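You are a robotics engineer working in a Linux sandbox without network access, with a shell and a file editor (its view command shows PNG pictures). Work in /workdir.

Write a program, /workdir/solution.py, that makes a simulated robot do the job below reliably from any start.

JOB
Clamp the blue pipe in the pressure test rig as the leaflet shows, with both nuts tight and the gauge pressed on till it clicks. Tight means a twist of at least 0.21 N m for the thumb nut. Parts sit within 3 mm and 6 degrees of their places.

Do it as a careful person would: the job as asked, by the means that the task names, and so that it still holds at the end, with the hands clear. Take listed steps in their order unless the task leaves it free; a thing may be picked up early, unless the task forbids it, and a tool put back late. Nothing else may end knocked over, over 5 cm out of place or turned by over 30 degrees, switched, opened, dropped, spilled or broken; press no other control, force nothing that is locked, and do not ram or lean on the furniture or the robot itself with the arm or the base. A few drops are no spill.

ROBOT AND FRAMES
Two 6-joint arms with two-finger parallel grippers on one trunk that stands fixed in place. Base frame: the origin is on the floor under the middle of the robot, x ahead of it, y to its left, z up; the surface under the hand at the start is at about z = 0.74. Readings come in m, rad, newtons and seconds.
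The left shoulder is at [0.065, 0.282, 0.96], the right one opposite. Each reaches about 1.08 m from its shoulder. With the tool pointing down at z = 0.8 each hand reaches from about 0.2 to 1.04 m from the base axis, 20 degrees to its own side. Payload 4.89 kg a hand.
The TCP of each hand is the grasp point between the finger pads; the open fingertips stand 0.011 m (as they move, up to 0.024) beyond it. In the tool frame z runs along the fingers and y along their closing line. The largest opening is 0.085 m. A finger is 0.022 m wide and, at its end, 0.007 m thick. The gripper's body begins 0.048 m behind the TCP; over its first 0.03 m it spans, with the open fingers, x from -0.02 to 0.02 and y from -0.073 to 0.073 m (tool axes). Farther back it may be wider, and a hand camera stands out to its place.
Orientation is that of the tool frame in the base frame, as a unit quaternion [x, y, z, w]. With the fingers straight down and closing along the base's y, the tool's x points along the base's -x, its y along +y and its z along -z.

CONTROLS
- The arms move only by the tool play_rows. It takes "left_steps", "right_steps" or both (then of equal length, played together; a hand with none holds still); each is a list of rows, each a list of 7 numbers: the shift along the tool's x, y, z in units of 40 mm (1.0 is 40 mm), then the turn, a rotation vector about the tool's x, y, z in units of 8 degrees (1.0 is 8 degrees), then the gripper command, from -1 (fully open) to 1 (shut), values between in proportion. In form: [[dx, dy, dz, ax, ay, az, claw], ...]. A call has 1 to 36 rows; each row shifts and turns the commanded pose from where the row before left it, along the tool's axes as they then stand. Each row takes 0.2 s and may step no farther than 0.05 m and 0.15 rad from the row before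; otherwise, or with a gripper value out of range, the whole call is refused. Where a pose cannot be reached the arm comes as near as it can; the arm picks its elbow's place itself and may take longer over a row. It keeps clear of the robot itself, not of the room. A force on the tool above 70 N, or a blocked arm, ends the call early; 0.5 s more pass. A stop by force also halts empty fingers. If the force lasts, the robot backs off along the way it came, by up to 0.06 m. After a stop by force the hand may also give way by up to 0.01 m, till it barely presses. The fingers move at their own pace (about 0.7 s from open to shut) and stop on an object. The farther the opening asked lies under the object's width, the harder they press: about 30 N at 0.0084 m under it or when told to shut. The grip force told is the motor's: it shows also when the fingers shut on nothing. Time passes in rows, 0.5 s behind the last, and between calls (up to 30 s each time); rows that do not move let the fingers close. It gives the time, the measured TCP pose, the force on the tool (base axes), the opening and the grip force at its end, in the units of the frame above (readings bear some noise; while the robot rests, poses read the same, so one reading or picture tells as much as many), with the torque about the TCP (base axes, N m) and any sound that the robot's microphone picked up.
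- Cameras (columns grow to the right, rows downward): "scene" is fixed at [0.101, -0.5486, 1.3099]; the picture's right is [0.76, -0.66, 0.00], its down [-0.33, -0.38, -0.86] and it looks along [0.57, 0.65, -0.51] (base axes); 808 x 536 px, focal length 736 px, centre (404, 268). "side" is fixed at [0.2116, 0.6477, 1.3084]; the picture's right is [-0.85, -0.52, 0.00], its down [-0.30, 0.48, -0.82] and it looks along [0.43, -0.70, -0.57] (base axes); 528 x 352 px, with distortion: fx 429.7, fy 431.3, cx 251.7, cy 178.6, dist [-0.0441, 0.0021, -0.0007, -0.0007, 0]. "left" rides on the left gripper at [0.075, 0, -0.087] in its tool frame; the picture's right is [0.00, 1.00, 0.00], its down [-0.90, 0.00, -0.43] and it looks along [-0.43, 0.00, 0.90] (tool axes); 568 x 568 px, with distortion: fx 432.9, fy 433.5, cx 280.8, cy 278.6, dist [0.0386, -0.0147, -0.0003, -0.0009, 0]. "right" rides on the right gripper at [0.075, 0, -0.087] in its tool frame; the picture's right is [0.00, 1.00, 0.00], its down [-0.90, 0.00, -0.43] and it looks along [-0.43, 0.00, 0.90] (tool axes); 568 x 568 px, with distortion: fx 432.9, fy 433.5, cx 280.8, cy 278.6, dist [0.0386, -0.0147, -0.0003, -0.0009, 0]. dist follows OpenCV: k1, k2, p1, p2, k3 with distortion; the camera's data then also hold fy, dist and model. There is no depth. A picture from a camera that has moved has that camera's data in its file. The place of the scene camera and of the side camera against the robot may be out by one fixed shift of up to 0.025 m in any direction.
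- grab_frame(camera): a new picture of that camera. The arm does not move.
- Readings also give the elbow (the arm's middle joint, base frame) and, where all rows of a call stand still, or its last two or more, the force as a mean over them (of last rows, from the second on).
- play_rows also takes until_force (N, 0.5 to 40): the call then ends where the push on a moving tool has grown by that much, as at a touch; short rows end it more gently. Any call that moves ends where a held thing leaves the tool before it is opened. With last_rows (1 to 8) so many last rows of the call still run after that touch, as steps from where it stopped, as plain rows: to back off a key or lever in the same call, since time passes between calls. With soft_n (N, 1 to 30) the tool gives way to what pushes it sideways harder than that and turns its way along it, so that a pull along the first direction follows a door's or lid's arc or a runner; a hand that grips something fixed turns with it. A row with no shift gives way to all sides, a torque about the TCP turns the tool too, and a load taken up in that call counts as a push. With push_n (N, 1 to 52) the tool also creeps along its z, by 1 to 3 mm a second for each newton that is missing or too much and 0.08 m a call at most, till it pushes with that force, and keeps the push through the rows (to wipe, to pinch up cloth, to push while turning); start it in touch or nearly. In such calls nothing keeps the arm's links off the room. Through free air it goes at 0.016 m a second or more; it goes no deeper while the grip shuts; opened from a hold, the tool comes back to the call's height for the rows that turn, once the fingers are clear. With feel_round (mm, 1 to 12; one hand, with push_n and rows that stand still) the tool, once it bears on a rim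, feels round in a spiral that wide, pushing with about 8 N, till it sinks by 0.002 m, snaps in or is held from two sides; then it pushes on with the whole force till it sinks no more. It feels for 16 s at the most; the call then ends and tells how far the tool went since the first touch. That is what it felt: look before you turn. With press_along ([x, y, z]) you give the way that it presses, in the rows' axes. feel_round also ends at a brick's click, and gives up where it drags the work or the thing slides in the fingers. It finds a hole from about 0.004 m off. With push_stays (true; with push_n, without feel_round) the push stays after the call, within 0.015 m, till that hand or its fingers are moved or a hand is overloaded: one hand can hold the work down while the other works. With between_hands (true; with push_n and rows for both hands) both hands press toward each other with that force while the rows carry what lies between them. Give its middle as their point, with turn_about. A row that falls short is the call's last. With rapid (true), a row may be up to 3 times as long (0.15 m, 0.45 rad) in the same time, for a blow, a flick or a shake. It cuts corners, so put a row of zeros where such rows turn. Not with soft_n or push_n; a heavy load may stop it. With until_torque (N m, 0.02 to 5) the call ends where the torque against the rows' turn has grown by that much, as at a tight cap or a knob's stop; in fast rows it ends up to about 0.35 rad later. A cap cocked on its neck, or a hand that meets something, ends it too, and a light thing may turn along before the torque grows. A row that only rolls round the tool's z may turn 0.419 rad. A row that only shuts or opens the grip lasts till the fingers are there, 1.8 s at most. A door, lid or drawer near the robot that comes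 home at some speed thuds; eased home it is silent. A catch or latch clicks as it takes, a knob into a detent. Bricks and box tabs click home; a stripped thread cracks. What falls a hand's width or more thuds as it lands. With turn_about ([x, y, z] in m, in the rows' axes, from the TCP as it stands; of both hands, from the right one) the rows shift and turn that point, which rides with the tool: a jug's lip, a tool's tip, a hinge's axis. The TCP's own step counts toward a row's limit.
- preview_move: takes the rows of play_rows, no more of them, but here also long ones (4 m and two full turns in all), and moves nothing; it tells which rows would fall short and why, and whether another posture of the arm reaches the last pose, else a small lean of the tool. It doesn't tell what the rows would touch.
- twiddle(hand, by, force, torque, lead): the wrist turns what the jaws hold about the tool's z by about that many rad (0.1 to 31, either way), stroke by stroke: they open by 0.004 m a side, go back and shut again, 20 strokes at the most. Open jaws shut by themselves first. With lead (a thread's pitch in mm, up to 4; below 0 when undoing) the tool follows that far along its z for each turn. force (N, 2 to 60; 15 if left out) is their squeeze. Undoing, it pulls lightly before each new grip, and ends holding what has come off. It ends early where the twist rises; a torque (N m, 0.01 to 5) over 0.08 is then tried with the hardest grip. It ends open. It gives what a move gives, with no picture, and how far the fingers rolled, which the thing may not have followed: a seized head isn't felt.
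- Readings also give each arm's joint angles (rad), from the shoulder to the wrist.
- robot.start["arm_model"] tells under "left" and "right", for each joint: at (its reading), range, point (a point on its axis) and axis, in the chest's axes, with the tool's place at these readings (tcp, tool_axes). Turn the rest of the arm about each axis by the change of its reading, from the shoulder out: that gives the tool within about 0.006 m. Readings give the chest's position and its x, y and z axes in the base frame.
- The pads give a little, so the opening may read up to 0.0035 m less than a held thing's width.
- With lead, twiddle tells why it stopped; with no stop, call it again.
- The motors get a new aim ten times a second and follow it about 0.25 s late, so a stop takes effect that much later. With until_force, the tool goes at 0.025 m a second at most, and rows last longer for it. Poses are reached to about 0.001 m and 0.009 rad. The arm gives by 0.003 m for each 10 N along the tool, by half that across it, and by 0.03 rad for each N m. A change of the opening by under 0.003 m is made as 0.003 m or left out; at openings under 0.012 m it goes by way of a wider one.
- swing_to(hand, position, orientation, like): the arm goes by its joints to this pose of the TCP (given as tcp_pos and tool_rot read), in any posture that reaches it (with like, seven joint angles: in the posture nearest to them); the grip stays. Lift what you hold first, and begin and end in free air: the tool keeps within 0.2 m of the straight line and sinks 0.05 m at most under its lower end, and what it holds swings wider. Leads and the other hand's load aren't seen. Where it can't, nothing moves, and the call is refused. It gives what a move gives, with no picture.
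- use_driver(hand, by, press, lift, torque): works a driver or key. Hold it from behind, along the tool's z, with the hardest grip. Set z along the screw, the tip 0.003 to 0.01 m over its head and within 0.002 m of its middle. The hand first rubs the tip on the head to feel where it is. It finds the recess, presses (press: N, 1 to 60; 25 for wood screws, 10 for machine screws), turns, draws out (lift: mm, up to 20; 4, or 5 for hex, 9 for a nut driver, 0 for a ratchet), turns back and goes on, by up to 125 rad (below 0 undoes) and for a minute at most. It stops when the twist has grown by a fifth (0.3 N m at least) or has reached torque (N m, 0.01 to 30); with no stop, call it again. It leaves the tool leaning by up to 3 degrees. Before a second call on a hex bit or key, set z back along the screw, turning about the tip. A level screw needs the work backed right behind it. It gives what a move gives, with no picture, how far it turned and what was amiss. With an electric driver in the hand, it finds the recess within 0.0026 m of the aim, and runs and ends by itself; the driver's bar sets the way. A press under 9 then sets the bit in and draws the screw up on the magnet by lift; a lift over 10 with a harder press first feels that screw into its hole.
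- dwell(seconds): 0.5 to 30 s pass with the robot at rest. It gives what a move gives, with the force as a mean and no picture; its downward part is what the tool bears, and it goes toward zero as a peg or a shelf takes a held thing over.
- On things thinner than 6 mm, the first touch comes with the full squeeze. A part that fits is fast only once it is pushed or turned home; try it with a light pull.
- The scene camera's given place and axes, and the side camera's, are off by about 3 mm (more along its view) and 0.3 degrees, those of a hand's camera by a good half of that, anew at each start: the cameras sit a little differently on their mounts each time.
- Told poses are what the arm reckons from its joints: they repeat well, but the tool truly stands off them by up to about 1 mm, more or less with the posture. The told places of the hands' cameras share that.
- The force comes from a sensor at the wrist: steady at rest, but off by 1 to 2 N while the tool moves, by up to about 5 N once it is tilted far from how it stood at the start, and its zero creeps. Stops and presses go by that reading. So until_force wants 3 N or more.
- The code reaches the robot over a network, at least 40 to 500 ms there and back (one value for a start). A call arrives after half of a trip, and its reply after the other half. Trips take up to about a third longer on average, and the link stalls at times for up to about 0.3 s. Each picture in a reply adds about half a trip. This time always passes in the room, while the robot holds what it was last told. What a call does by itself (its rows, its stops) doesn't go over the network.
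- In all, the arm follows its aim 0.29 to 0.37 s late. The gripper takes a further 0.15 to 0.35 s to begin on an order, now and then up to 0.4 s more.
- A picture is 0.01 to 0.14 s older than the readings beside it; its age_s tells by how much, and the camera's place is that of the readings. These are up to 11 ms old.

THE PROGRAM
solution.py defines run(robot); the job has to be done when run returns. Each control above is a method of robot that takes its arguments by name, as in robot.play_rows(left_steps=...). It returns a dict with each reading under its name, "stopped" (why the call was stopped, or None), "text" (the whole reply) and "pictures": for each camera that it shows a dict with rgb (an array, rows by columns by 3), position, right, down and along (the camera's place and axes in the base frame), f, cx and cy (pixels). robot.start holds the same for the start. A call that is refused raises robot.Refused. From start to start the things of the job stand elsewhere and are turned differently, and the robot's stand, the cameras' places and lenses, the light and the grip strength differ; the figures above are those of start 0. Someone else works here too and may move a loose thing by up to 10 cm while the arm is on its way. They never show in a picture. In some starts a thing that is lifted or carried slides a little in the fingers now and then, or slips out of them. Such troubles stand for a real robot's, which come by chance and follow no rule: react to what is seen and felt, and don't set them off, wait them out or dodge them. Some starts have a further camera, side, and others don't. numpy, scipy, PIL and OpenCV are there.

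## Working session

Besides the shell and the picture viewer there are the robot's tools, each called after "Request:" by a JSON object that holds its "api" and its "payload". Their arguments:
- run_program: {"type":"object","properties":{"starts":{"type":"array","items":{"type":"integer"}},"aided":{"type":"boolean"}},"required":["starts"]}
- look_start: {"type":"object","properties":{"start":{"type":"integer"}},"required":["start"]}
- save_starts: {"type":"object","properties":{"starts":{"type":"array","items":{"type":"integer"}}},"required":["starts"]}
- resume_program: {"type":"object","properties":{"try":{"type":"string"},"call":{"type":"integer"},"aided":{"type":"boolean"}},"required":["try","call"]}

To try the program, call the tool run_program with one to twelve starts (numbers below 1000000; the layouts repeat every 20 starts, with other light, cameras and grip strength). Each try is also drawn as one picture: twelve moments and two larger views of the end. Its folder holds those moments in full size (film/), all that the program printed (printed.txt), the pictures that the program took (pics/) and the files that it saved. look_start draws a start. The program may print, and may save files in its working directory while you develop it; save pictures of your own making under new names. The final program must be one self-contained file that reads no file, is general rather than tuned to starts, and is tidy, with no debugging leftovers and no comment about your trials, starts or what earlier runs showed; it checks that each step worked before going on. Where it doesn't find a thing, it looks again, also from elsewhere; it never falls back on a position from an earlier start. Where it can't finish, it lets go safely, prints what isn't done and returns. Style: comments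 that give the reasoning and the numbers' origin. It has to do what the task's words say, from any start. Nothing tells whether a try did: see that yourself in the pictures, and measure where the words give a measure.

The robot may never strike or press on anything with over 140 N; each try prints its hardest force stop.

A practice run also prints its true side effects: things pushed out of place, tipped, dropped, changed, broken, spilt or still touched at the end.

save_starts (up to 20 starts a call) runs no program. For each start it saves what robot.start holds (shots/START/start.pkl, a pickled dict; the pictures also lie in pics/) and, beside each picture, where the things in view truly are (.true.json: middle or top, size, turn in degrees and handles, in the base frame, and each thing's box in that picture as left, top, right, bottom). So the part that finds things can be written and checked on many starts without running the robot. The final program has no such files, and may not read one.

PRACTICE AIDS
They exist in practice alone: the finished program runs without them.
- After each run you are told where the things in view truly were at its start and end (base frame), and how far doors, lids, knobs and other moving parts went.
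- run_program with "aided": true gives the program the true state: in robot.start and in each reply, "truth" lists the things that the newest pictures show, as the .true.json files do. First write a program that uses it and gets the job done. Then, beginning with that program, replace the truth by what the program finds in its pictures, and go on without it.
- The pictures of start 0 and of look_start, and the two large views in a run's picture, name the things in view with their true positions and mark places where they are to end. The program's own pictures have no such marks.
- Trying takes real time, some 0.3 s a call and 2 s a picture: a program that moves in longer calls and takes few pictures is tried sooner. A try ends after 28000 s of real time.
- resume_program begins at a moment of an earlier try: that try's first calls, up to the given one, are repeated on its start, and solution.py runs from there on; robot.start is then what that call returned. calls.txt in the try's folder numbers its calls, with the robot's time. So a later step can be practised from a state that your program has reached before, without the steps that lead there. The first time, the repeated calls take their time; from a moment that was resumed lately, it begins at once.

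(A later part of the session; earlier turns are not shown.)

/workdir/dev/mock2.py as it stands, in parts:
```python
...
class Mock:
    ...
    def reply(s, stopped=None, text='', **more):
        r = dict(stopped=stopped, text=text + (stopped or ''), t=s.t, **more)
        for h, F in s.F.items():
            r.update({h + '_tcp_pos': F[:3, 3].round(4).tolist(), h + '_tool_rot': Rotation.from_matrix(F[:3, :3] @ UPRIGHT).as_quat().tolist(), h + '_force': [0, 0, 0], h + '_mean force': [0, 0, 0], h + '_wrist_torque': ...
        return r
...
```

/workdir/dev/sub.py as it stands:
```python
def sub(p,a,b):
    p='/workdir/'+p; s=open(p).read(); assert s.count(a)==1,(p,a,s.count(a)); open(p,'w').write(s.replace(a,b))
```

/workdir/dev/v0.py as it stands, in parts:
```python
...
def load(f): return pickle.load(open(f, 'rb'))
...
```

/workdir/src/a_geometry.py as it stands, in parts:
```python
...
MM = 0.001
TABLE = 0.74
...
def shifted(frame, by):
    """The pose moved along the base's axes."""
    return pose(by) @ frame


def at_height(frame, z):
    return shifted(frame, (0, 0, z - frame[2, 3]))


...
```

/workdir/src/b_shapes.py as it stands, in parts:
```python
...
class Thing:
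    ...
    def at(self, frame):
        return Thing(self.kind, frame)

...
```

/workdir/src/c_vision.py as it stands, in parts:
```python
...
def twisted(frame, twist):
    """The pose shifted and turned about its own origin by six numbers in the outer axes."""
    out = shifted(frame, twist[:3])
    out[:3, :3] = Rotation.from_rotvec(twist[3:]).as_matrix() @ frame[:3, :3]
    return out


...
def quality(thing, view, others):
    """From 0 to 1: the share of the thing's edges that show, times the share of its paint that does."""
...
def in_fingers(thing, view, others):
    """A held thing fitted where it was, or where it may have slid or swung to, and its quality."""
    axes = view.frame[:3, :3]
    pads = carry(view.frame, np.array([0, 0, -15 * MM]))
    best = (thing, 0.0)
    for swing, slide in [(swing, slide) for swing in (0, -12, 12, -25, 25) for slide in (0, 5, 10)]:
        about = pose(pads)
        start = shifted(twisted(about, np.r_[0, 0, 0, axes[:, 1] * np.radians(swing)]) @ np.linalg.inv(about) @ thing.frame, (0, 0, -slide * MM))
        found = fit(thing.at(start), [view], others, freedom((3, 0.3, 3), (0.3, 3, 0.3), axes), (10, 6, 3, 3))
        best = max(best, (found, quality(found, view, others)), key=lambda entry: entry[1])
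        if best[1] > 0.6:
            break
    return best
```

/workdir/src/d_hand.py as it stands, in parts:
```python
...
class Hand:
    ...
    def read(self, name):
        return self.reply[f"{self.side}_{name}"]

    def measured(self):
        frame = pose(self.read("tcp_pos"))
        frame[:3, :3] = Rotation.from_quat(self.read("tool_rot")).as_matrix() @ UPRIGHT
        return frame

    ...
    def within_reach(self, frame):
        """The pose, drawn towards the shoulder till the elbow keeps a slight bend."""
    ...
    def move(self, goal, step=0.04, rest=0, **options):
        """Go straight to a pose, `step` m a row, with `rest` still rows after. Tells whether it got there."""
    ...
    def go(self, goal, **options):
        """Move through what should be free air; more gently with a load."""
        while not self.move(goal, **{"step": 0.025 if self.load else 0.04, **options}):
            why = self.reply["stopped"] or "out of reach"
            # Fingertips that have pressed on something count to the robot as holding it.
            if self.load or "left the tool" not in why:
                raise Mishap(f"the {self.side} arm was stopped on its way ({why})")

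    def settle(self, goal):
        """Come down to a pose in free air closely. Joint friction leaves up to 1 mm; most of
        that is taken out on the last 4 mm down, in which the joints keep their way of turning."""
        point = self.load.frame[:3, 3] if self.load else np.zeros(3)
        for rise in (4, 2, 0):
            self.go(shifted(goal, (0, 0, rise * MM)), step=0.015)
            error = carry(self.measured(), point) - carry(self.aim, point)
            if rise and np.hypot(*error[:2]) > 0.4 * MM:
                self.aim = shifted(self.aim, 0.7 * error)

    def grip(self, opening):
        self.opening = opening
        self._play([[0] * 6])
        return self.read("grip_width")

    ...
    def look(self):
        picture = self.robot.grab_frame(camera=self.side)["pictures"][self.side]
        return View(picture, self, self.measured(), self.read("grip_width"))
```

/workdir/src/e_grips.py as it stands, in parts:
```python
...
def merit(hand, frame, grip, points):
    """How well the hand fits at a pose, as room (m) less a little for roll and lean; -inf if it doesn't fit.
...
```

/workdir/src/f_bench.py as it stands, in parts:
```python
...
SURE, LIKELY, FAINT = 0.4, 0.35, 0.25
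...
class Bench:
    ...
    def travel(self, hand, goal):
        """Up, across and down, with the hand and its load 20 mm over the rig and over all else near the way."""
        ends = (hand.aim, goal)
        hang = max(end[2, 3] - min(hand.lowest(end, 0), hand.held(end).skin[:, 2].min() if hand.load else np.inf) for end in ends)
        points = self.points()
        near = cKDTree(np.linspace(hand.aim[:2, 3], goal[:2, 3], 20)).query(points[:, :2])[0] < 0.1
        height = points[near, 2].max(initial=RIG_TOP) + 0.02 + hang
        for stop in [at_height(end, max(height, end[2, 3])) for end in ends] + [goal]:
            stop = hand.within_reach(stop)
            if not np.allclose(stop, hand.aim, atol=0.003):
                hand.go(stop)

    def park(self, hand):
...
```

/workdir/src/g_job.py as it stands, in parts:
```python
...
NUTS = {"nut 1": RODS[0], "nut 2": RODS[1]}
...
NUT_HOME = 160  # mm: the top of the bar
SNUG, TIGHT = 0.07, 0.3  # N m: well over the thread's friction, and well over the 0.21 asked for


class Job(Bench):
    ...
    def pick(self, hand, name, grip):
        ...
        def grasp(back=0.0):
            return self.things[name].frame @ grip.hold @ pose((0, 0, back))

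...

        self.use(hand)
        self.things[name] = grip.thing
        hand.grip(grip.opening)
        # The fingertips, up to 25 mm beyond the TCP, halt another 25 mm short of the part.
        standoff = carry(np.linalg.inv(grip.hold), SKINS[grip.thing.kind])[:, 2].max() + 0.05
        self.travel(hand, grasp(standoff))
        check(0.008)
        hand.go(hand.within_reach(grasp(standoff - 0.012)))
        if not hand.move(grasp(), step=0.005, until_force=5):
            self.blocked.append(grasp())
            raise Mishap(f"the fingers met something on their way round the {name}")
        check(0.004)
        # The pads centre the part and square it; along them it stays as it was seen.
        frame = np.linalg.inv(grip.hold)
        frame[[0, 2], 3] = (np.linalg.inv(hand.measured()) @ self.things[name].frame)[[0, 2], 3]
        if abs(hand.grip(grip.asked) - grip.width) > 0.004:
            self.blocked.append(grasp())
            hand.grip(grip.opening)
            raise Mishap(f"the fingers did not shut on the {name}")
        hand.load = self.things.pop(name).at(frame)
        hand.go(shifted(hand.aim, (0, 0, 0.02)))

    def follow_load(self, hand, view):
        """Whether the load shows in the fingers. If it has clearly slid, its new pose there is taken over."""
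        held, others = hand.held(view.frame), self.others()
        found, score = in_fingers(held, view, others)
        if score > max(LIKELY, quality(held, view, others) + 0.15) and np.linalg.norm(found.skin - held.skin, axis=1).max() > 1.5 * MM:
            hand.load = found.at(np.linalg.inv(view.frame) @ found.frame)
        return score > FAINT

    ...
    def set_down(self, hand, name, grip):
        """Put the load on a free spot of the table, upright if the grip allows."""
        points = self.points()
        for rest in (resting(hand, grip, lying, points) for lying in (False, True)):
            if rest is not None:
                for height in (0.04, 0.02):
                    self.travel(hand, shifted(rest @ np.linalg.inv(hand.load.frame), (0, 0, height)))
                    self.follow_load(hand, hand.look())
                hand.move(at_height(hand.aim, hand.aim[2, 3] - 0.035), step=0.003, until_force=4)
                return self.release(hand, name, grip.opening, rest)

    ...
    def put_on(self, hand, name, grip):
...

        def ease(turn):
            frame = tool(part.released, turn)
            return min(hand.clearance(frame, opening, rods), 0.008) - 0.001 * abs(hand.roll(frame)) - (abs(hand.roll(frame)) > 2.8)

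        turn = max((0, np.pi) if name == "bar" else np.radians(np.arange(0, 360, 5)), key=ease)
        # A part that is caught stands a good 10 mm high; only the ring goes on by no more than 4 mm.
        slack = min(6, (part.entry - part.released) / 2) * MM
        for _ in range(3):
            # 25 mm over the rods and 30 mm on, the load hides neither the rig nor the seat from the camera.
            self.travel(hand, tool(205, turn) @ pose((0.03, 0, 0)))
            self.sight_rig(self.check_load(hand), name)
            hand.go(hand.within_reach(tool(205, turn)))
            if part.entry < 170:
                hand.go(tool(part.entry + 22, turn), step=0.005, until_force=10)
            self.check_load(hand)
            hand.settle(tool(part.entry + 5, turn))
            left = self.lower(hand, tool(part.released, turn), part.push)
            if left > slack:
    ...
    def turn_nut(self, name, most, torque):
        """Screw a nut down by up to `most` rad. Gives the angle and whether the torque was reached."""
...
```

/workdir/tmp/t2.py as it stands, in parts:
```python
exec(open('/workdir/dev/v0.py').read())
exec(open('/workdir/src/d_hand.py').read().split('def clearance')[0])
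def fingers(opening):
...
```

```bash
cd /workdir; grep -v "travel\|picture" runs/018_start0/log.txt | sed -n 1,75p | cut -c1-230; grep twiddle runs/018_start0/log.txt | cut -c1-330
```

```text
  FIND nut q 0.53 [ 0.3989 -0.0224  0.7599] yaw 127 tilt 133.7 0s
  FIND nut q 0.73 [ 0.39   -0.0177  0.7545] yaw -63 tilt 180.0 2s
PLAN nut 2 right direct False thing tilt 180 hand [ 0.3841 -0.0231  0.7669] yaw 42 tilt 42.0 pitch -42 opening 0.048 room 0.105 bonus -0.007
      #9  332.0 r grip<pick<handle [ 0.3944 -0.022   0.9803] yaw -45 tilt 0.0 F [-0.4, -0.2, 1.1] Tz -0.01 w 0.0472 0.0
  CONFIRM nut 2 True q 0.86 [ 0.3901 -0.0174  0.7545] yaw 41 tilt 180.0 [0.1 0.3 0. ]
      #13  339.3 r move<go<pick [ 0.3694 -0.0357  0.7881] yaw 41 tilt 42.1 F [-0.3, 0.0, 1.1] Tz -0.01 w 0.0472 0.1
      #14  341.4 r move<pick<handle [ 0.3846 -0.0232  0.7667] yaw 41 tilt 42.1 F [-0.3, 0.4, 0.8] Tz -0.04 w 0.0472 0.2
  CONFIRM nut 2 True q 0.78 [ 0.3901 -0.0171  0.7545] yaw 38 tilt 180.0 [-0.   0.3  0. ]
      #16  343.8 r grip<pick<handle [ 0.3846 -0.0233  0.7668] yaw 41 tilt 42.1 F [-0.1, -0.1, 1.4] Tz -0.04 w 0.028 29.9
      #17  345.0 r move<go<pick [ 0.3844 -0.0235  0.7869] yaw 41 tilt 42.1 F [0.1, 0.1, 0.5] Tz 0.0 w 0.0 19.5 stopped in row 1 (right hand): the held thing left the tool; the commanded pose is now the measured one
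      #18  346.0 r grip<unload<handle [ 0.3845 -0.0235  0.7867] yaw 41 tilt 42.1 F [0.1, -0.1, 0.6] Tz 0.02 w 0.0 18.9
The nut 2 fell out of the fingers.
      #19  347.6 r grip<release<unload [ 0.3845 -0.0235  0.7867] yaw 41 tilt 42.1 F [0.1, 0.0, 0.5] Tz 0.01 w 0.0476 0.1
Trying again: the right arm was stopped on its way (stopped in row 1 (right hand): the held thing left the tool; the commanded pose is now the measured one).
      #22  353.1 r grip<look_down<locate [0.5443 0.097  0.9803] yaw 36 tilt 0.2 F [-0.5, -0.3, 0.9] Tz -0.01 w 0.0852 0.0
  CONFIRM base True q 0.91 [0.5449 0.0976 0.74  ] yaw 160 tilt 0.0 [0.4 0.2 0. ]
  FIND nut q 0.74 [ 0.3896 -0.0198  0.7545] yaw 90 tilt 180.0 3s
PLAN nut 2 right direct False thing tilt 180 hand [ 0.3826 -0.0238  0.7669] yaw 30 tilt 42.0 pitch -42 opening 0.048 room 0.101 bonus -0.007
      #30  368.5 r grip<pick<handle [ 0.3905 -0.0176  0.9802] yaw -44 tilt 0.1 F [-0.1, 0.1, 1.2] Tz -0.03 w 0.0472 0.0
  CONFIRM nut 2 True q 0.82 [ 0.3894 -0.0193  0.7545] yaw 28 tilt 180.0 [-0.2  0.5  0. ]
      #34  375.4 r move<go<pick [ 0.3644 -0.0323  0.789 ] yaw 29 tilt 42.0 F [-0.5, 0.1, 1.1] Tz -0.03 w 0.0472 0.0
      #35  377.5 r move<pick<handle [ 0.3819 -0.0231  0.7667] yaw 29 tilt 41.9 F [-0.3, 0.3, 0.9] Tz -0.04 w 0.0472 0.1
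  CONFIRM nut 2 True q 0.73 [ 0.3893 -0.0195  0.7545] yaw 28 tilt 180.0 [-0.1 -0.1  0. ]
      #37  379.9 r grip<pick<handle [ 0.3818 -0.0231  0.7668] yaw 29 tilt 42.0 F [-0.1, 0.3, 1.2] Tz -0.04 w 0.0272 29.8
      #38  380.9 r move<go<pick [ 0.3815 -0.0237  0.7864] yaw 29 tilt 41.9 F [-0.2, 0.4, -0.2] Tz -0.04 w 0.0272 29.5
      #39  381.9 r grip<unload<handle [ 0.3816 -0.0236  0.7867] yaw 29 tilt 41.9 F [0.0, 0.2, -0.3] Tz -0.01 w 0.0272 29.9
  HELD nut q 0.85 was 0.85 [ 0.3  0.  -0.4] -0.8
  HELD nut q 0.86 was 0.86 [ 0.2  0.  -0.4] -0.7
      #47  399.1 r move<set_down<unload [ 0.4738 -0.1098  0.7641] yaw 120 tilt 48.1 F [0.5, 1.9, 1.3] Tz -0.16 w 0.0272 29.7 stopped in row 8 (right hand): the force on the tool changed by as much as was asked; the commanded pose 
      #48  400.6 r grip<release<set_down [ 0.4738 -0.1098  0.7641] yaw 120 tilt 48.0 F [0.3, 1.8, 0.5] Tz -0.14 w 0.0472 0.0
      #51  408.5 r grip<look_down<locate [ 0.4829 -0.1261  0.9794] yaw 20 tilt 0.2 F [-0.2, 0.2, 1.1] Tz -0.02 w 0.0852 0.0
  FIND nut q 0.74 [ 0.4716 -0.1079  0.74  ] yaw -3 tilt 0.0 1s
PLAN nut 2 right direct True thing tilt 0 hand [ 0.4716 -0.1079  0.7685] yaw 27 tilt 0.0 pitch -0 opening 0.055 room 0.125 bonus 0.016
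      #57  419.9 r grip<pick<handle [ 0.4829 -0.126   0.9799] yaw -60 tilt 0.2 F [-0.1, -0.1, 1.0] Tz -0.02 w 0.0552 0.1
  CONFIRM nut 2 True q 0.84 [ 0.4719 -0.1075  0.74  ] yaw 29 tilt 0.0 [0.4 0.4 0. ]
      #61  425.9 r move<go<pick [ 0.4713 -0.1083  0.7929] yaw 29 tilt 0.2 F [-0.3, -0.4, 1.5] Tz -0.01 w 0.0552 0.0
      #62  427.7 r move<pick<handle [ 0.4717 -0.1076  0.7687] yaw 29 tilt 0.2 F [-0.1, -0.1, 1.5] Tz -0.02 w 0.0552 0.1
  CONFIRM nut 2 True q 0.93 [ 0.4718 -0.1076  0.74  ] yaw 24 tilt 0.0 [-0.1 -0.1  0. ]
      #64  429.6 r grip<pick<handle [ 0.4716 -0.1076  0.7685] yaw 29 tilt 0.2 F [-0.3, 0.1, 1.5] Tz -0.01 w 0.0272 29.5
      #65  430.6 r move<go<pick [ 0.4716 -0.1079  0.7884] yaw 29 tilt 0.2 F [-0.1, 0.0, 0.3] Tz -0.04 w 0.0272 29.5
  HELD nut q 0.67 was 0.72 [-0.6  0.   0.9] 0.1
  SIGHT nut 2 q 0.91 [-0.3 -0.4  0. ] [0.5004 0.1133 0.907 ] yaw 160 tilt 0.0
      #69  437.4 r move<go<put_on [0.5001 0.1126 0.9729] yaw 40 tilt 0.3 F [0.1, 0.0, 0.5] Tz -0.01 w 0.0272 30.2
  HELD nut q 0.86 was 0.86 [-0.7  0.   1.1] -0.3
      #71  438.9 r move<go<settle [0.5003 0.113  0.9574] yaw 40 tilt 0.4 F [-0.3, 0.2, 0.8] Tz -0.02 w 0.0272 29.7
      #72  439.9 r move<go<settle [0.5003 0.1128 0.955 ] yaw 40 tilt 0.3 F [-0.4, 0.0, 0.7] Tz -0.01 w 0.0272 29.9
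      #73  440.9 r move<go<settle [0.5004 0.113  0.9531] yaw 40 tilt 0.3 F [0.2, 0.2, 0.8] Tz -0.01 w 0.0272 29.6
      #74  442.4 r force<lower<put_on [0.5003 0.1129 0.953 ] yaw 40 tilt 0.3 F [-0.1, 0.4, 0.8] Tz -0.01 w 0.0272 29.9
      #75  444.9 r move<lower<put_on [0.5004 0.1134 0.9388] yaw 40 tilt 0.2 F [0.3, 0.5, 1.4] Tz -0.02 w 0.0272 30.4 stopped in row 9 (right hand): the force on the tool changed by as much as was asked; the commanded pose now l
      #76  446.3 r force<lower<put_on [0.5004 0.1134 0.9388] yaw 40 tilt 0.3 F [2.0, 2.2, 1.8] Tz -0.03 w 0.0272 29.2
      #77  447.3 r move<lower<put_on [0.5004 0.1134 0.9388] yaw 40 tilt 0.2 F [0.0, 0.3, 1.4] Tz -0.02 w 0.0272 29.7
      #78  448.7 r move<lower<put_on [0.5004 0.1134 0.9388] yaw 40 tilt 0.2 F [0.3, 0.3, 1.8] Tz -0.02 w 0.0272 29.6 stopped in row 4 (right hand): the force on the tool changed by as much as was asked; the commanded pose now l
  LOWER nut left 3.1
      #79  450.3 r grip<release<put_on [0.5004 0.1134 0.9387] yaw 40 tilt 0.2 F [0.1, 0.1, 1.3] Tz -0.02 w 0.0412 0.0
      #82  454.0 r grip<look_down<locate [0.5001 0.1133 0.9799] yaw 40 tilt 0.2 F [0.2, -0.1, 1.2] Tz -0.03 w 0.0852 0.0
  CONFIRM nut 2 True q 0.64 [0.5009 0.1135 0.907 ] yaw 38 tilt 0.0 [0.4 0.2 0. ]
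  SIGHT nut 1 q 0.84 [-0.3  0.6  0. ] [0.5885 0.0815 0.907 ] yaw 160 tilt 0.0
      #86  457.6 r grip<turn_nut<tighten_nuts [0.5882 0.0811 0.98  ] yaw 33 tilt 0.4 F [-0.3, 0.2, 1.2] Tz -0.03 w 0.0452 0.0
      #87  458.8 r move<go<settle [0.5881 0.081  0.9591] yaw 33 tilt 0.4 F [0.2, 0.2, 1.7] Tz -0.01 w 0.0452 0.0
      #88  459.8 r move<go<settle [0.5881 0.0811 0.958 ] yaw 33 tilt 0.4 F [0.1, 0.4, 2.0] Tz -0.02 w 0.0452 0.0
      #89  460.8 r move<go<settle [0.5888 0.0819 0.9557] yaw 33 tilt 0.4 F [-0.3, 0.5, 1.7] Tz -0.02 w 0.0452 0.0
      #90  462.7 r move<go<turn_nut [0.5885 0.0819 0.9355] yaw 33 tilt 0.4 F [-0.2, 0.0, 2.0] Tz -0.02 w 0.0452 0.0
      #91  529.5 r twiddle<turn_nut<tighten_nuts [0.5884 0.081  0.9342] yaw -116 tilt 0.9 F [-0.5, 0.5, 1.0] Tz -0.03 w 0.042 0.2 fingers rolled: 18.326 strokes: 7
      #92  595.8 r twiddle<turn_nut<tighten_nuts [0.5887 0.0814 0.9324] yaw -114 tilt 0.8 F [-0.4, 0.2, 1.2] Tz -0.03 w 0.042 0.1 fingers rolled: 15.673 strokes: 6
  TURN nut 1 0.07 34.0 False
      #95  603.3 r grip<look_down<turn_nut [0.5002 0.114  0.9796] yaw 39 tilt 0.3 F [0.3, -0.3, 1.0] Tz -0.02 w 0.0852 0.0
  SIGHT nut 2 q 0.89 [-0.1 -0.6  0. ] [0.5001 0.1132 0.907 ] yaw 160 tilt 0.0
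      #97  605.2 r grip<turn_nut<tighten_nuts [0.5002 0.114  0.9796] yaw 39 tilt 0.3 F [0.2, -0.2, 1.2] Tz -0.03 w 0.0452 0.1
      #98  606.4 r move<go<settle [0.5    0.1139 0.9589] yaw 39 tilt 0.3 F [-0.2, -0.3, 1.6] Tz -0.03 w 0.0452 0.1
      #99  607.4 r move<go<settle [0.5001 0.1121 0.9576] yaw 39 tilt 0.3 F [-0.8, 0.1, 1.4] Tz -0.03 w 0.0452 0.0
      #100  608.4 r move<go<settle [0.4999 0.1137 0.9558] yaw 39 tilt 0.3 F [0.0, 0.0, 1.4] Tz -0.02 w 0.0452 0.1
      #101  610.2 r move<go<turn_nut [0.5    0.1142 0.9354] yaw 39 tilt 0.3 F [-0.4, 0.1, 1.9] Tz -0.01 w 0.0452 0.0
      #102  678.9 r twiddle<turn_nut<tighten_nuts [0.5005 0.1133 0.932 ] yaw -110 tilt 0.6 F [0.6, 0.0, 1.4] Tz -0.04 w 0.0412 0.0 fingers rolled: 18.326 strokes: 7
      #103  743.2 r twiddle<turn_nut<tighten_nuts [0.5002 0.113  0.9286] yaw -110 tilt 0.8 F [0.1, -0.3, 1.6] Tz -0.05 w 0.0412 0.1 fingers rolled: 15.708 strokes: 6
      #104  780.7 r twiddle<turn_nut<tighten_nuts [0.5003 0.1135 0.9277] yaw 57 tilt 0.7 F [0.0, 0.1, 1.7] Tz -0.04 w 0.0412 0.1 fingers rolled: 4.311 strokes: 4 stopped: the twist at the wrist rose to the torque asked for
      #91  529.5 r twiddle<turn_nut<tighten_nuts [0.5884 0.081  0.9342] yaw -116 tilt 0.9 F [-0.5, 0.5, 1.0] Tz -0.03 w 0.042 0.2 fingers rolled: 18.326 strokes: 7
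      #92  595.8 r twiddle<turn_nut<tighten_nuts [0.5887 0.0814 0.9324] yaw -114 tilt 0.8 F [-0.4, 0.2, 1.2] Tz -0.03 w 0.042 0.1 fingers rolled: 15.673 strokes: 6
      #102  678.9 r twiddle<turn_nut<tighten_nuts [0.5005 0.1133 0.932 ] yaw -110 tilt 0.6 F [0.6, 0.0, 1.4] Tz -0.04 w 0.0412 0.0 fingers rolled: 18.326 strokes: 7
      #103  743.2 r twiddle<turn_nut<tighten_nuts [0.5002 0.113  0.9286] yaw -110 tilt 0.8 F [0.1, -0.3, 1.6] Tz -0.05 w 0.0412 0.1 fingers rolled: 15.708 strokes: 6
      #104  780.7 r twiddle<turn_nut<tighten_nuts [0.5003 0.1135 0.9277] yaw 57 tilt 0.7 F [0.0, 0.1, 1.7] Tz -0.04 w 0.0412 0.1 fingers rolled: 4.311 strokes: 4 stopped: the twist at the wrist rose to the torque asked for
      #114  818.3 r twiddle<turn_nut<tighten_nuts [0.5888 0.081  0.9289] yaw 61 tilt 0.3 F [0.1, 0.1, 1.6] Tz -0.05 w 0.042 0.0 fingers rolled: 2.618 strokes: 4 stopped: the twist at the wrist rose to the torque asked for
      #124  846.8 r twiddle<turn_nut<tighten_nuts [0.5883 0.0814 0.9283] yaw -52 tilt 0.1 F [0.5, -0.4, 1.8] Tz -0.04 w 0.0424 0.2 fingers rolled: 1.344 strokes: 3 stopped: the twist at the wrist rose to the torque asked for
      #134  874.0 r twiddle<turn_nut<tighten_nuts [0.4999 0.1131 0.9279] yaw 26 tilt 0.2 F [0.2, -0.1, 2.1] Tz -0.03 w 0.0424 0.0 fingers rolled: 0.0 strokes: 2 stopped: the twist at the wrist rose to the torque asked for
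      #144  898.4 r twiddle<turn_nut<tighten_nuts [0.5883 0.0812 0.9284] yaw 27 tilt 0.2 F [0.3, -0.2, 2.0] Tz -0.03 w 0.0416 0.0 fingers rolled: 0.0 strokes: 2 stopped: the twist at the wrist rose to the torque asked for
      #154  923.3 r twiddle<turn_nut<tighten_nuts [0.4997 0.1134 0.928 ] yaw 24 tilt 0.3 F [0.2, -0.1, 2.1] Tz -0.03 w 0.0424 0.0 fingers rolled: 0.0 strokes: 2 stopped: the twist at the wrist rose to the torque asked for
```

```bash
cd /workdir; grep -n "gauge fell" runs/018_start0/log.txt; awk '/gauge fell/{f=1} f' runs/018_start0/log.txt | grep -v "travel" | sed -n 1,48p | cut -c1-215
```

```text
267:The gauge fell out of the fingers.
The gauge fell out of the fingers.
      #222 1024.1 r grip<release<unload [ 0.7694 -0.2234  0.8234] yaw 12 tilt 0.8 F [0.6, -0.3, 1.3] Tz -0.06 w 0.0748 0.1
Trying again: the right arm was stopped on its way (stopped in row 1 (right hand): the held thing left the tool; the commanded pose is now the measured one).
      #225 1030.0 r grip<look_down<locate [0.5441 0.0965 0.9735] yaw 36 tilt 0.5 F [0.7, -0.2, 1.5] Tz -0.05 w 0.0848 0.1
   picture 34 look_down-locate
  CONFIRM base True q 0.87 [0.5449 0.0973 0.74  ] yaw 160 tilt 0.0 [ 0.5 -0.1  0. ]
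   picture 35 look_down-locate
  CONFIRM gauge False q 0.00 [ 0.7713 -0.2237  0.74  ] yaw -0 tilt 0.0 [0. 0. 0.]
   picture 36 look_down-locate
  CONFIRM gauge False q 0.00 [ 0.7713 -0.2237  0.74  ] yaw -0 tilt 0.0 [0. 0. 0.]
   picture 37 look_down-locate
  CONFIRM gauge False q 0.00 [ 0.7713 -0.2237  0.74  ] yaw -0 tilt 0.0 [0. 0. 0.]
  FIND gauge q 0.84 [ 0.8035 -0.3168  0.79  ] yaw 71 tilt 180.0 7s
   picture 38 look_down-locate
   picture 39 look_down-locate
   picture 40 look_down-locate
  FIND gauge q 0.84 [ 0.8032 -0.3168  0.79  ] yaw -117 tilt 180.0 6s
PLAN gauge right direct False thing tilt 180 hand [ 0.793  -0.3173  0.765 ] yaw 3 tilt 36.0 pitch -36 opening 0.070 room 0.032 bonus 0.004
      #239 1068.0 r grip<pick<handle [ 0.8033 -0.3179  0.9698] yaw -82 tilt 0.7 F [0.2, 0.3, 1.4] Tz -0.06 w 0.07 0.0
   picture 41 check-pick
  CONFIRM gauge True q 0.74 [ 0.8041 -0.3165  0.79  ] yaw 4 tilt 180.0 [0.9 0.3 0. ]
      #243 1075.0 r move<go<pick [ 0.7586 -0.32    0.8024] yaw 4 tilt 35.7 F [0.6, 1.1, 1.2] Tz -0.11 w 0.07 0.0
      #244 1078.3 r move<pick<handle [ 0.7894 -0.3177  0.7594] yaw 4 tilt 35.8 F [1.3, 1.5, 2.4] Tz -0.1 w 0.07 0.1 stopped in row 12 (right hand): the force on the tool changed by as much as was asked; the commande
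Trying again: the fingers met something on their way round the gauge.
      #247 1085.1 r grip<look_down<locate [0.5396 0.0954 0.9795] yaw 36 tilt 0.6 F [0.5, -0.6, 1.5] Tz -0.05 w 0.0848 0.0
   picture 42 look_down-locate
  CONFIRM base True q 0.90 [0.5446 0.0969 0.74  ] yaw 160 tilt 0.0 [-0.3 -0.4  0. ]
   picture 43 look_down-locate
  CONFIRM gauge True q 0.85 [ 0.8027 -0.3168  0.79  ] yaw 2 tilt 180.0 [-1.4 -0.3  0. ]
PLAN gauge right direct False thing tilt 180 hand [ 0.7937 -0.3121  0.765 ] yaw -28 tilt 36.0 pitch -36 opening 0.070 room 0.015 bonus 0.004
      #251 1091.8 r grip<pick<handle [ 0.7999 -0.3178  0.9758] yaw -2 tilt 0.6 F [0.1, 0.3, 1.6] Tz -0.05 w 0.07 0.0
   picture 44 check-pick
  CONFIRM gauge True q 0.87 [ 0.8048 -0.3171  0.79  ] yaw -27 tilt 180.0 [ 2.2 -0.3  0. ]
      #255 1097.2 r move<go<pick [ 0.7596 -0.2975  0.8087] yaw -27 tilt 35.5 F [0.6, 1.5, 1.4] Tz -0.17 w 0.07 0.0
      #256 1100.4 r move<pick<handle [ 0.79   -0.3134  0.7603] yaw -27 tilt 35.5 F [0.4, 1.5, 1.3] Tz -0.15 w 0.07 0.0
   picture 45 check-pick
  CONFIRM gauge True q 0.72 [ 0.8042 -0.3166  0.79  ] yaw -26 tilt 180.0 [-0.7  0.5  0. ]
      #258 1102.8 r grip<pick<handle [ 0.7896 -0.3125  0.7634] yaw -27 tilt 35.7 F [-2.2, 1.8, 7.2] Tz -0.17 w 0.0496 29.6
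      #259 1103.9 r move<go<pick [ 0.7902 -0.3131  0.7802] yaw -27 tilt 35.6 F [0.7, 1.3, -0.7] Tz -0.16 w 0.0496 29.1
      #260 1105.0 r grip<unload<handle [ 0.7902 -0.3132  0.7805] yaw -27 tilt 35.7 F [0.5, 1.4, -0.7] Tz -0.17 w 0.0496 29.3
   picture 46 set_down-unload
  HELD gauge q 0.37 was 0.14 [-9.3  0.   2.5] -15.0
  SLID gauge [-9.3  0.   2.5] -15.0
   picture 47 set_down-unload
  HELD gauge q 0.72 was 0.33 [  8.3   0.1 -10.9] 12.9
  SLID gauge [  8.3   0.1 -10.9] 12.9
      #269 1123.9 r move<set_down<unload [ 0.4627 -0.1005  0.7791] yaw -60 tilt 69.4 F [-0.2, -3.0, 2.8] Tz -0.24 w 0.0492 28.7 stopped in row 8 (right hand): the force on the tool changed by as much as was asked; t
      #270 1125.3 r grip<release<set_down [ 0.4627 -0.1005  0.7791] yaw -60 tilt 69.4 F [-0.2, -3.0, 1.9] Tz -0.23 w 0.0692 0.1
```

```bash
cd /workdir; python3 - <<'E'
exec(open('dev/sub.py').read())
sub('src/d_hand.py','''    def settle(self, goal):''','''    def take_bearings(self):
        """Rows count from the robot's own aim, which a stop leaves a little off the one kept here.

        At rest in free air the tool is within a millimetre of that aim, so go half way to where it is."""
        now = self.measured()
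        turn = Rotation.from_matrix(now[:3, :3] @ self.aim[:3, :3].T).as_rotvec()
        self.aim = twisted(self.aim, 0.5 * np.r_[(now - self.aim)[:3, 3], turn])

    def settle(self, goal):''')
sub('src/f_bench.py','''            if not np.allclose(stop, hand.aim, atol=0.003):
                hand.go(stop)
''','''            if not np.allclose(stop, hand.aim, atol=0.005):
                hand.go(stop)
                hand.take_bearings()
''')
sub('src/g_job.py','''        hand.go(hand.within_reach(grasp(standoff - 0.012)))
''','''        hand.go(hand.within_reach(grasp(standoff - 0.012)))
        hand.take_bearings()
''')
sub('src/g_job.py','''        # The pads centre the part and square it; along them it stays as it was seen.
        frame = np.linalg.inv(grip.hold)
        frame[[0, 2], 3] = (np.linalg.inv(hand.measured()) @ self.things[name].frame)[[0, 2], 3]
''','')
sub('src/g_job.py','''        hand.load = self.things.pop(name).at(frame)
''','''        # The pads centre the part and square it; along them it stays as it was seen.
        frame = np.linalg.inv(grip.hold)
        frame[[0, 2], 3] = (np.linalg.inv(hand.measured()) @ self.things[name].frame)[[0, 2], 3]
        hand.load = self.things.pop(name).at(frame)
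''')
sub('src/g_job.py','''                for height in (0.04, 0.02):
                    self.travel(hand, shifted(rest @ np.linalg.inv(hand.load.frame), (0, 0, height)))
                    self.follow_load(hand, hand.look())
                hand.move(at_height(hand.aim, hand.aim[2, 3] - 0.035), step=0.003, until_force=4)
''','''                self.travel(hand, shifted(rest @ grip.hold, (0, 0, 0.04)))
                self.follow_load(hand, hand.look())
                # A part that has swung in the fingers is made level again, if the hand has room for that.
                level = shifted(rest @ np.linalg.inv(hand.load.frame), (0, 0, 0.015))
                if merit(hand, level, grip, points) > -np.inf:
                    hand.go(level)
                hand.move(at_height(hand.aim, TABLE + 0.015), step=0.003, until_force=4)
''')
sub('src/g_job.py','score > max(LIKELY, quality(held, view, others) + 0.15)','score > max(SURE, quality(held, view, others) + 0.15)')
sub('src/c_vision.py','@ thing.frame, (0, 0, -slide * MM))','@ thing.frame, -slide * MM * axes[:, 2])')
sub('src/g_job.py','''        for _ in range(3):
            results = [self.turn_nut(name, 6, TIGHT) for name in ("nut 1", "nut 2")]
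''','''        for torque in (TIGHT, TIGHT, TIGHT, ENOUGH):
            results = [self.turn_nut(name, 6, torque) for name in NUTS]
''')
sub('src/g_job.py','''SNUG, TIGHT = 0.07, 0.3  # N m: well over the thread's friction, and well over the 0.21 asked for
''','''# In N m: well over the thread's friction; still over the 0.21 asked for; about the most that the pads pass on.
SNUG, ENOUGH, TIGHT = 0.07, 0.25, 0.3
''')
sub('src/d_hand.py','''            why = self.reply["stopped"] or "out of reach"''','''            why = (self.reply["stopped"] or "out of reach").split(": ")[-1].split(";")[0]''')
sub('src/d_hand.py','''was stopped on its way ({why})")''','''was stopped: {why}")''')
E
./build.sh z_debug.py; (M=a python3 dev/mock2.py 0 pipe:90 & M=b python3 dev/mock2.py 1; wait)
```

```text
PLAN nut 1 right direct False thing tilt 0 hand [ 0.839  -0.155   0.7685] yaw 11 tilt 0.0 pitch -0 opening 0.055 room 0.063 bonus 0.016
PLAN nut 2 right direct False thing tilt 0 hand [ 0.9039 -0.071   0.7693] yaw 11 tilt 15.0 pitch -15 opening 0.048 room 0.126 bonus 0.004
The pipe is clamped, both nuts are tight and the gauge has clicked on.
turns 1:34.0 2:39.0! 1:5.0! 1:0.0! 2:0.0! cpu 43
start ['1'] t 591 [18, 28, 124, 148, 160, 160, 162]
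The pipe fell out of the fingers.
Trying again: the left arm was stopped: the held thing left the tool.
PLAN pipe left direct False thing tilt 90 hand [0.6181 0.2056 0.7725] yaw -57 tilt 36.0 pitch -36 opening 0.069 room 0.009 bonus 0.012
The pipe is clamped, both nuts are tight and the gauge has clicked on.
turns 1:34.0 2:39.0! 1:5.0! 1:0.0! 2:0.0! cpu 44
start ['0', 'pipe:90'] t 509 [18, 28, 124, 148, 160, 160, 162]
```

Request:
{"api": "run_program", "payload": {"starts": [20,21,23,24,25,26,27,28], "aided": true}}

```text
start 20: the program ran to its end; ended at 816 s after 303 calls; force stops 0; side effects: none; picture: runs/019_start20/film.png
truly, at the start (base frame, m): pipe test base middle [0.544, 0.098, 0.83], turned 160.0 degrees; seal ring middle [0.486, 0.263, 0.745], turned 151.0 degrees; water pipe middle [0.695, 0.104, 0.795], turned -138.0 degrees; end plug middle [0.688, 0.241, 0.766], turned -34.0 degrees; clamp bar middle [0.721, -0.089, 0.746], turned 105.0 degrees; thumb nut middle [0.417, -0.093, 0.747], turned 143.0 degrees; thumb nut middle [0.638, -0.109, 0.747], turned 129.0 degrees; pressure gauge middle [0.768, -0.223, 0.765], turned 143.0 degrees; gauge holder middle [0.66, -0.26, 0.751], turned -90.0 degrees; leaflet middle [0.914, 0.06, 0.873], turned -91.0 degrees; pellet jar middle [0.95, 0.45, 0.787], turned -89.0 degrees
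truly, at the end (base frame, m): pipe test base middle [0.544, 0.097, 0.83], turned 160.0 degrees; seal ring middle [0.544, 0.098, 0.763], turned 131.0 degrees; water pipe middle [0.544, 0.098, 0.823], turned -146.0 degrees; end plug middle [0.544, 0.098, 0.89], turned -58.0 degrees; clamp bar middle [0.543, 0.097, 0.894], turned -20.0 degrees; thumb nut middle [0.5, 0.113, 0.907], turned 107.0 degrees; thumb nut middle [0.588, 0.081, 0.907], turned 145.0 degrees; pressure gauge middle [0.544, 0.098, 0.925], turned 166.0 degrees
The pipe is clamped, both nuts are tight and the gauge has clicked on.
turns 1:34.0 2:37.5! 1:1.7! 1:0.8! 2:0.1! cpu 19

start 21: the program ran to its end; ended at 549 s after 306 calls; force stops 0; side effects: none; picture: runs/019_start21/film.png
truly, at the start (base frame, m): pipe test base middle [0.667, 0.104, 0.83], turned -163.0 degrees; seal ring middle [0.918, 0.224, 0.745], turned -131.0 degrees; water pipe middle [0.646, -0.111, 0.795], turned -4.0 degrees; end plug middle [0.856, 0.027, 0.766], turned 98.0 degrees; clamp bar middle [0.767, -0.101, 0.746], turned 103.0 degrees; thumb nut middle [0.839, -0.155, 0.747], turned 160.0 degrees; thumb nut middle [0.909, -0.07, 0.747], turned -72.0 degrees; pressure gauge middle [0.718, -0.236, 0.765], turned -157.0 degrees
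truly, at the end (base frame, m): pipe test base middle [0.667, 0.104, 0.83], turned -163.0 degrees; seal ring middle [0.666, 0.104, 0.763], turned -121.0 degrees; water pipe middle [0.667, 0.103, 0.823], turned 4.0 degrees; end plug middle [0.666, 0.103, 0.89], turned 94.0 degrees; clamp bar middle [0.666, 0.104, 0.894], turned 17.0 degrees; thumb nut middle [0.839, -0.155, 0.747], turned 160.0 degrees; thumb nut middle [0.5, -0.14, 0.754], turned -150.0 degrees; pressure gauge middle [0.718, -0.236, 0.765], turned -157.0 degrees
  LOWER bar left 11.9
PLAN nut 1 right direct False thing tilt 180 hand [ 0.9013 -0.0719  0.7669] yaw 16 tilt 42.0 pitch -42 opening 0.048 room 0.025 bonus -0.007
  SLID nut [0.6 0.  1.2] 7.8
PLAN nut 1 right direct False thing tilt 90 hand [ 0.5181 -0.1128  0.768 ] yaw -64 tilt 36.0 pitch -36 opening 0.048 room 0.093 bonus 0.004
PLAN nut 1 right direct False thing tilt 180 hand [ 0.5114 -0.1227  0.7669] yaw 13 tilt 42.0 pitch -42 opening 0.048 room 0.151 bonus -0.007
PLAN nut 1 right direct False thing tilt 91 hand [ 0.5385 -0.0995  0.7679] yaw -60 tilt 36.0 pitch -36 opening 0.048 room 0.077 bonus 0.004
PLAN nut 1 right direct False thing tilt 180 hand [ 0.511  -0.1239  0.7669] yaw 17 tilt 42.0 pitch -42 opening 0.048 room 0.152 bonus -0.007
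PLAN nut 1 right direct False thing tilt 180 hand [ 0.4966 -0.1114  0.7669] yaw 17 tilt 42.0 pitch -42 opening 0.048 room 0.151 bonus -0.007
Stopped: the nut 1 could not be brought into place. Not done: fit the nut 1, fit the nut 2, tighten the nuts, press the gauge on.
turns cpu 33

start 23: the program ran to its end; ended at 871 s after 331 calls; force stops 0; side effects: none; picture: runs/019_start23/film.png
truly, at the start (base frame, m): pipe test base middle [0.627, -0.067, 0.83], turned -155.0 degrees; seal ring middle [0.714, 0.205, 0.745], turned -12.0 degrees; water pipe middle [0.514, 0.137, 0.795], turned 59.0 degrees; end plug middle [0.712, 0.356, 0.766], turned 28.0 degrees; clamp bar middle [0.419, -0.077, 0.746], turned 56.0 degrees; thumb nut middle [0.731, -0.268, 0.747], turned -147.0 degrees; thumb nut middle [0.617, -0.375, 0.747], turned 110.0 degrees; pressure gauge middle [0.637, -0.189, 0.765], turned 1.0 degrees; gauge holder middle [0.66, -0.31, 0.751], turned -90.0 degrees; leaflet middle [0.876, 0.051, 0.873], turned -94.0 degrees
truly, at the end (base frame, m): pipe test base middle [0.627, -0.068, 0.83], turned -155.0 degrees; seal ring middle [0.627, -0.067, 0.763], turned 44.0 degrees; water pipe middle [0.627, -0.067, 0.823], turned 59.0 degrees; end plug middle [0.627, -0.067, 0.89], turned -11.0 degrees; clamp bar middle [0.627, -0.068, 0.894], turned -155.0 degrees; thumb nut middle [0.585, -0.087, 0.907], turned -154.0 degrees; thumb nut middle [0.67, -0.048, 0.907], turned 78.0 degrees; pressure gauge middle [0.627, -0.067, 0.925], turned 5.0 degrees; gauge holder middle [0.66, -0.31, 0.751], turned -90.0 degrees
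  SLID ring [ 0.5 -0.8  0.6] -1.3
  LOWER bar left 12.0
The pipe is clamped, both nuts are tight and the gauge has clicked on.
turns 1:34.0 2:38.4! 1:1.8! 1:2.6! 2:0.1! 1:0.0! 2:0.3! cpu 17

start 24: the program ran to its end; ended at 1026 s after 365 calls; force stops 0; side effects: none; picture: runs/019_start24/film.png
truly, at the start (base frame, m): pipe test base middle [0.631, 0.023, 0.83], turned 103.0 degrees; seal ring middle [0.661, 0.34, 0.745], turned -122.0 degrees; water pipe middle [0.605, 0.226, 0.795], turned 76.0 degrees; end plug middle [0.427, 0.235, 0.766], turned -83.0 degrees; clamp bar middle [0.52, -0.321, 0.746], turned 139.0 degrees; thumb nut middle [0.545, -0.097, 0.747], turned 66.0 degrees; thumb nut middle [0.764, -0.408, 0.747], turned -67.0 degrees; pressure gauge middle [0.668, -0.179, 0.765], turned -18.0 degrees; gauge holder middle [0.66, -0.31, 0.751], turned -90.0 degrees; leaflet middle [0.891, 0.012, 0.873], turned -90.0 degrees
truly, at the end (base frame, m): pipe test base middle [0.63, 0.024, 0.83], turned 103.0 degrees; seal ring middle [0.63, 0.024, 0.763], turned 157.0 degrees; water pipe middle [0.63, 0.023, 0.823], turned 49.0 degrees; end plug middle [0.63, 0.023, 0.89], turned -103.0 degrees; clamp bar middle [0.631, 0.023, 0.894], turned -77.0 degrees; thumb nut middle [0.62, 0.069, 0.907], turned 22.0 degrees; thumb nut middle [0.641, -0.022, 0.907], turned -32.0 degrees; pressure gauge middle [0.63, 0.023, 0.925], turned 6.0 degrees; gauge holder middle [0.66, -0.31, 0.751], turned -90.0 degrees
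The pipe is clamped, both nuts are tight and the gauge has clicked on.
turns 1:34.0 2:38.0! 1:1.7! 1:5.8! 2:0.3! 1:0.1! 2:6.0 1:0.1! 2:6.0 1:0.1! 2:0.3! cpu 17

start 25: the program ran to its end; ended at 864 s after 317 calls; force stops 0; side effects: none; picture: runs/019_start25/film.png
truly, at the start (base frame, m): pipe test base middle [0.488, 0.1, 0.83], turned -76.0 degrees; seal ring middle [0.456, 0.297, 0.745], turned 6.0 degrees; water pipe middle [0.657, 0.257, 0.795], turned 153.0 degrees; end plug middle [0.712, 0.415, 0.766], turned -78.0 degrees; clamp bar middle [0.467, -0.033, 0.746], turned -10.0 degrees; thumb nut middle [0.594, 0.0, 0.747], turned 60.0 degrees; thumb nut middle [0.674, 0.016, 0.747], turned -171.0 degrees; pressure gauge middle [0.498, -0.187, 0.765], turned 145.0 degrees; gauge holder middle [0.61, -0.26, 0.751], turned -90.0 degrees; leaflet middle [0.841, 0.054, 0.873], turned -94.0 degrees; pellet jar middle [0.9, 0.45, 0.787], turned -89.0 degrees
truly, at the end (base frame, m): pipe test base middle [0.488, 0.1, 0.83], turned -76.0 degrees; seal ring middle [0.488, 0.1, 0.763], turned -64.0 degrees; water pipe middle [0.487, 0.1, 0.823], turned 124.0 degrees; end plug middle [0.487, 0.1, 0.89], turned -108.0 degrees; clamp bar middle [0.487, 0.099, 0.894], turned -76.0 degrees; thumb nut middle [0.477, 0.146, 0.907], turned 52.0 degrees; thumb nut middle [0.499, 0.054, 0.907], turned 162.0 degrees; pressure gauge middle [0.487, 0.1, 0.925], turned 172.0 degrees
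  SLID ring [ 1.9 -0.4 -1.3] 0.2
The pipe is clamped, both nuts are tight and the gauge has clicked on.
turns 1:34.0 2:38.4! 1:1.8! 1:2.6! 2:0.0! 1:0.0! 2:0.0! cpu 18

start 26: the program ran to its end; ended at 422 s after 205 calls; force stops 0; side effects: rig seal is still touched; picture: runs/019_start26/film.png
truly, at the start (base frame, m): pipe test base middle [0.492, -0.36, 0.83], turned 104.0 degrees; seal ring middle [0.609, 0.182, 0.745], turned 48.0 degrees; water pipe middle [0.585, 0.075, 0.795], turned -95.0 degrees; end plug middle [0.712, 0.098, 0.766], turned 87.0 degrees; clamp bar middle [0.689, -0.195, 0.746], turned -91.0 degrees; thumb nut middle [0.741, -0.093, 0.747], turned 172.0 degrees; thumb nut middle [0.772, -0.159, 0.747], turned -93.0 degrees; pressure gauge middle [0.571, -0.18, 0.765], turned -111.0 degrees; gauge holder middle [0.71, -0.36, 0.751], turned -90.0 degrees; leaflet middle [0.947, -0.052, 0.873], turned -88.0 degrees
truly, at the end (base frame, m): pipe test base middle [0.497, -0.363, 0.83], turned 99.0 degrees; seal ring middle [0.452, -0.578, 1.116], turned -2.0 degrees; water pipe middle [0.585, 0.075, 0.795], turned -95.0 degrees; end plug middle [0.712, 0.098, 0.766], turned 87.0 degrees; clamp bar middle [0.689, -0.195, 0.746], turned -91.0 degrees; thumb nut middle [0.741, -0.093, 0.747], turned 172.0 degrees; thumb nut middle [0.772, -0.159, 0.747], turned -93.0 degrees; pressure gauge middle [0.571, -0.18, 0.765], turned -111.0 degrees
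  SLID ring [ 3.5 -0.6  3.2] -12.2
  LOWER ring left 4.7
  LOWER ring left 4.7
  SLID ring [-3.2 -0.3  3.4] 10.9
  LOWER ring left 6.6
  LOWER ring left 3.1
  LOWER ring left 6.8
  LOWER ring left 2.0
  SLID ring [ 0.2 -0.1  3.6] 0.2
Trying again: the ring doesn't go on.
Stopped: the ring is nowhere to be seen. Not done: fit the ring, fit the pipe, fit the plug, fit the bar, fit the nut 1, fit the nut 2, tighten the nuts, press the gauge on.
turns cpu 21

start 27: the program ran to its end; ended at 954 s after 351 calls; force stops 0; side effects: none; picture: runs/019_start27/film.png
truly, at the start (base frame, m): pipe test base middle [0.401, 0.049, 0.83], turned -164.0 degrees; seal ring middle [0.524, 0.269, 0.745], turned -50.0 degrees; water pipe middle [0.614, 0.201, 0.795], turned -74.0 degrees; end plug middle [0.569, 0.018, 0.766], turned 112.0 degrees; clamp bar middle [0.549, -0.134, 0.746], turned -63.0 degrees; thumb nut middle [0.523, 0.168, 0.747], turned 16.0 degrees; thumb nut middle [0.6, 0.126, 0.747], turned 62.0 degrees; pressure gauge middle [0.354, -0.071, 0.765], turned 124.0 degrees; gauge holder middle [0.61, -0.26, 0.751], turned -90.0 degrees; leaflet middle [0.849, -0.013, 0.873], turned -87.0 degrees; pellet jar middle [0.9, 0.45, 0.787], turned -89.0 degrees
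truly, at the end (base frame, m): pipe test base middle [0.401, 0.05, 0.83], turned -164.0 degrees; seal ring middle [0.401, 0.05, 0.763], turned -24.0 degrees; water pipe middle [0.402, 0.049, 0.823], turned -88.0 degrees; end plug middle [0.402, 0.05, 0.89], turned 103.0 degrees; clamp bar middle [0.401, 0.049, 0.894], turned 16.0 degrees; thumb nut middle [0.446, 0.063, 0.907], turned 4.0 degrees; thumb nut middle [0.356, 0.037, 0.907], turned -9.0 degrees; pressure gauge middle [0.402, 0.05, 0.925], turned 140.0 degrees
Trying again: the ring is not where it was.
Trying again: the ring is not where it was.
The pipe is clamped, both nuts are tight and the gauge has clicked on.
turns 1:34.0 2:38.0! 1:1.8! 1:0.8! 2:6.0 1:0.0! 2:0.3! cpu 19

start 28: the program ran to its end; ended at 192 s after 98 calls; force stops 0; side effects: none; picture: runs/019_start28/film.png
truly, at the start (base frame, m): pipe test base middle [0.683, 0.124, 0.83], turned -99.0 degrees; seal ring middle [0.634, 0.259, 0.745], turned -152.0 degrees; water pipe middle [0.443, -0.009, 0.795], turned -99.0 degrees; end plug middle [0.575, 0.116, 0.766], turned -82.0 degrees; clamp bar middle [0.542, -0.017, 0.746], turned 102.0 degrees; thumb nut middle [0.436, -0.091, 0.747], turned 53.0 degrees; thumb nut middle [0.607, -0.168, 0.747], turned -120.0 degrees; pressure gauge middle [0.743, -0.193, 0.765], turned -144.0 degrees; gauge holder middle [0.66, -0.26, 0.751], turned -90.0 degrees; pellet jar middle [0.95, 0.45, 0.787], turned -89.0 degrees; leaflet middle [0.9, 0.101, 0.873], turned -88.0 degrees
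truly, at the end (base frame, m): pipe test base middle [0.684, 0.123, 0.83], turned -99.0 degrees; seal ring middle [0.686, 0.078, 0.775], turned 166.0 degrees; water pipe middle [0.443, -0.009, 0.795], turned -99.0 degrees; end plug middle [0.575, 0.116, 0.766], turned -82.0 degrees; clamp bar middle [0.542, -0.017, 0.746], turned 102.0 degrees; thumb nut middle [0.436, -0.091, 0.747], turned 53.0 degrees; thumb nut middle [0.607, -0.168, 0.747], turned -120.0 degrees; pressure gauge middle [0.743, -0.193, 0.765], turned -144.0 degrees
  SLID ring [ 2.5 -0.3 -1.9] -11.2
  LOWER ring left 11.8
  SLID ring [-2.2 -0.5  2.4] 9.9
Stopped: the ring lies where no hand can take it. Not done: fit the ring, fit the pipe, fit the plug, fit the bar, fit the nut 1, fit the nut 2, tighten the nuts, press the gauge on.
turns cpu 19
```

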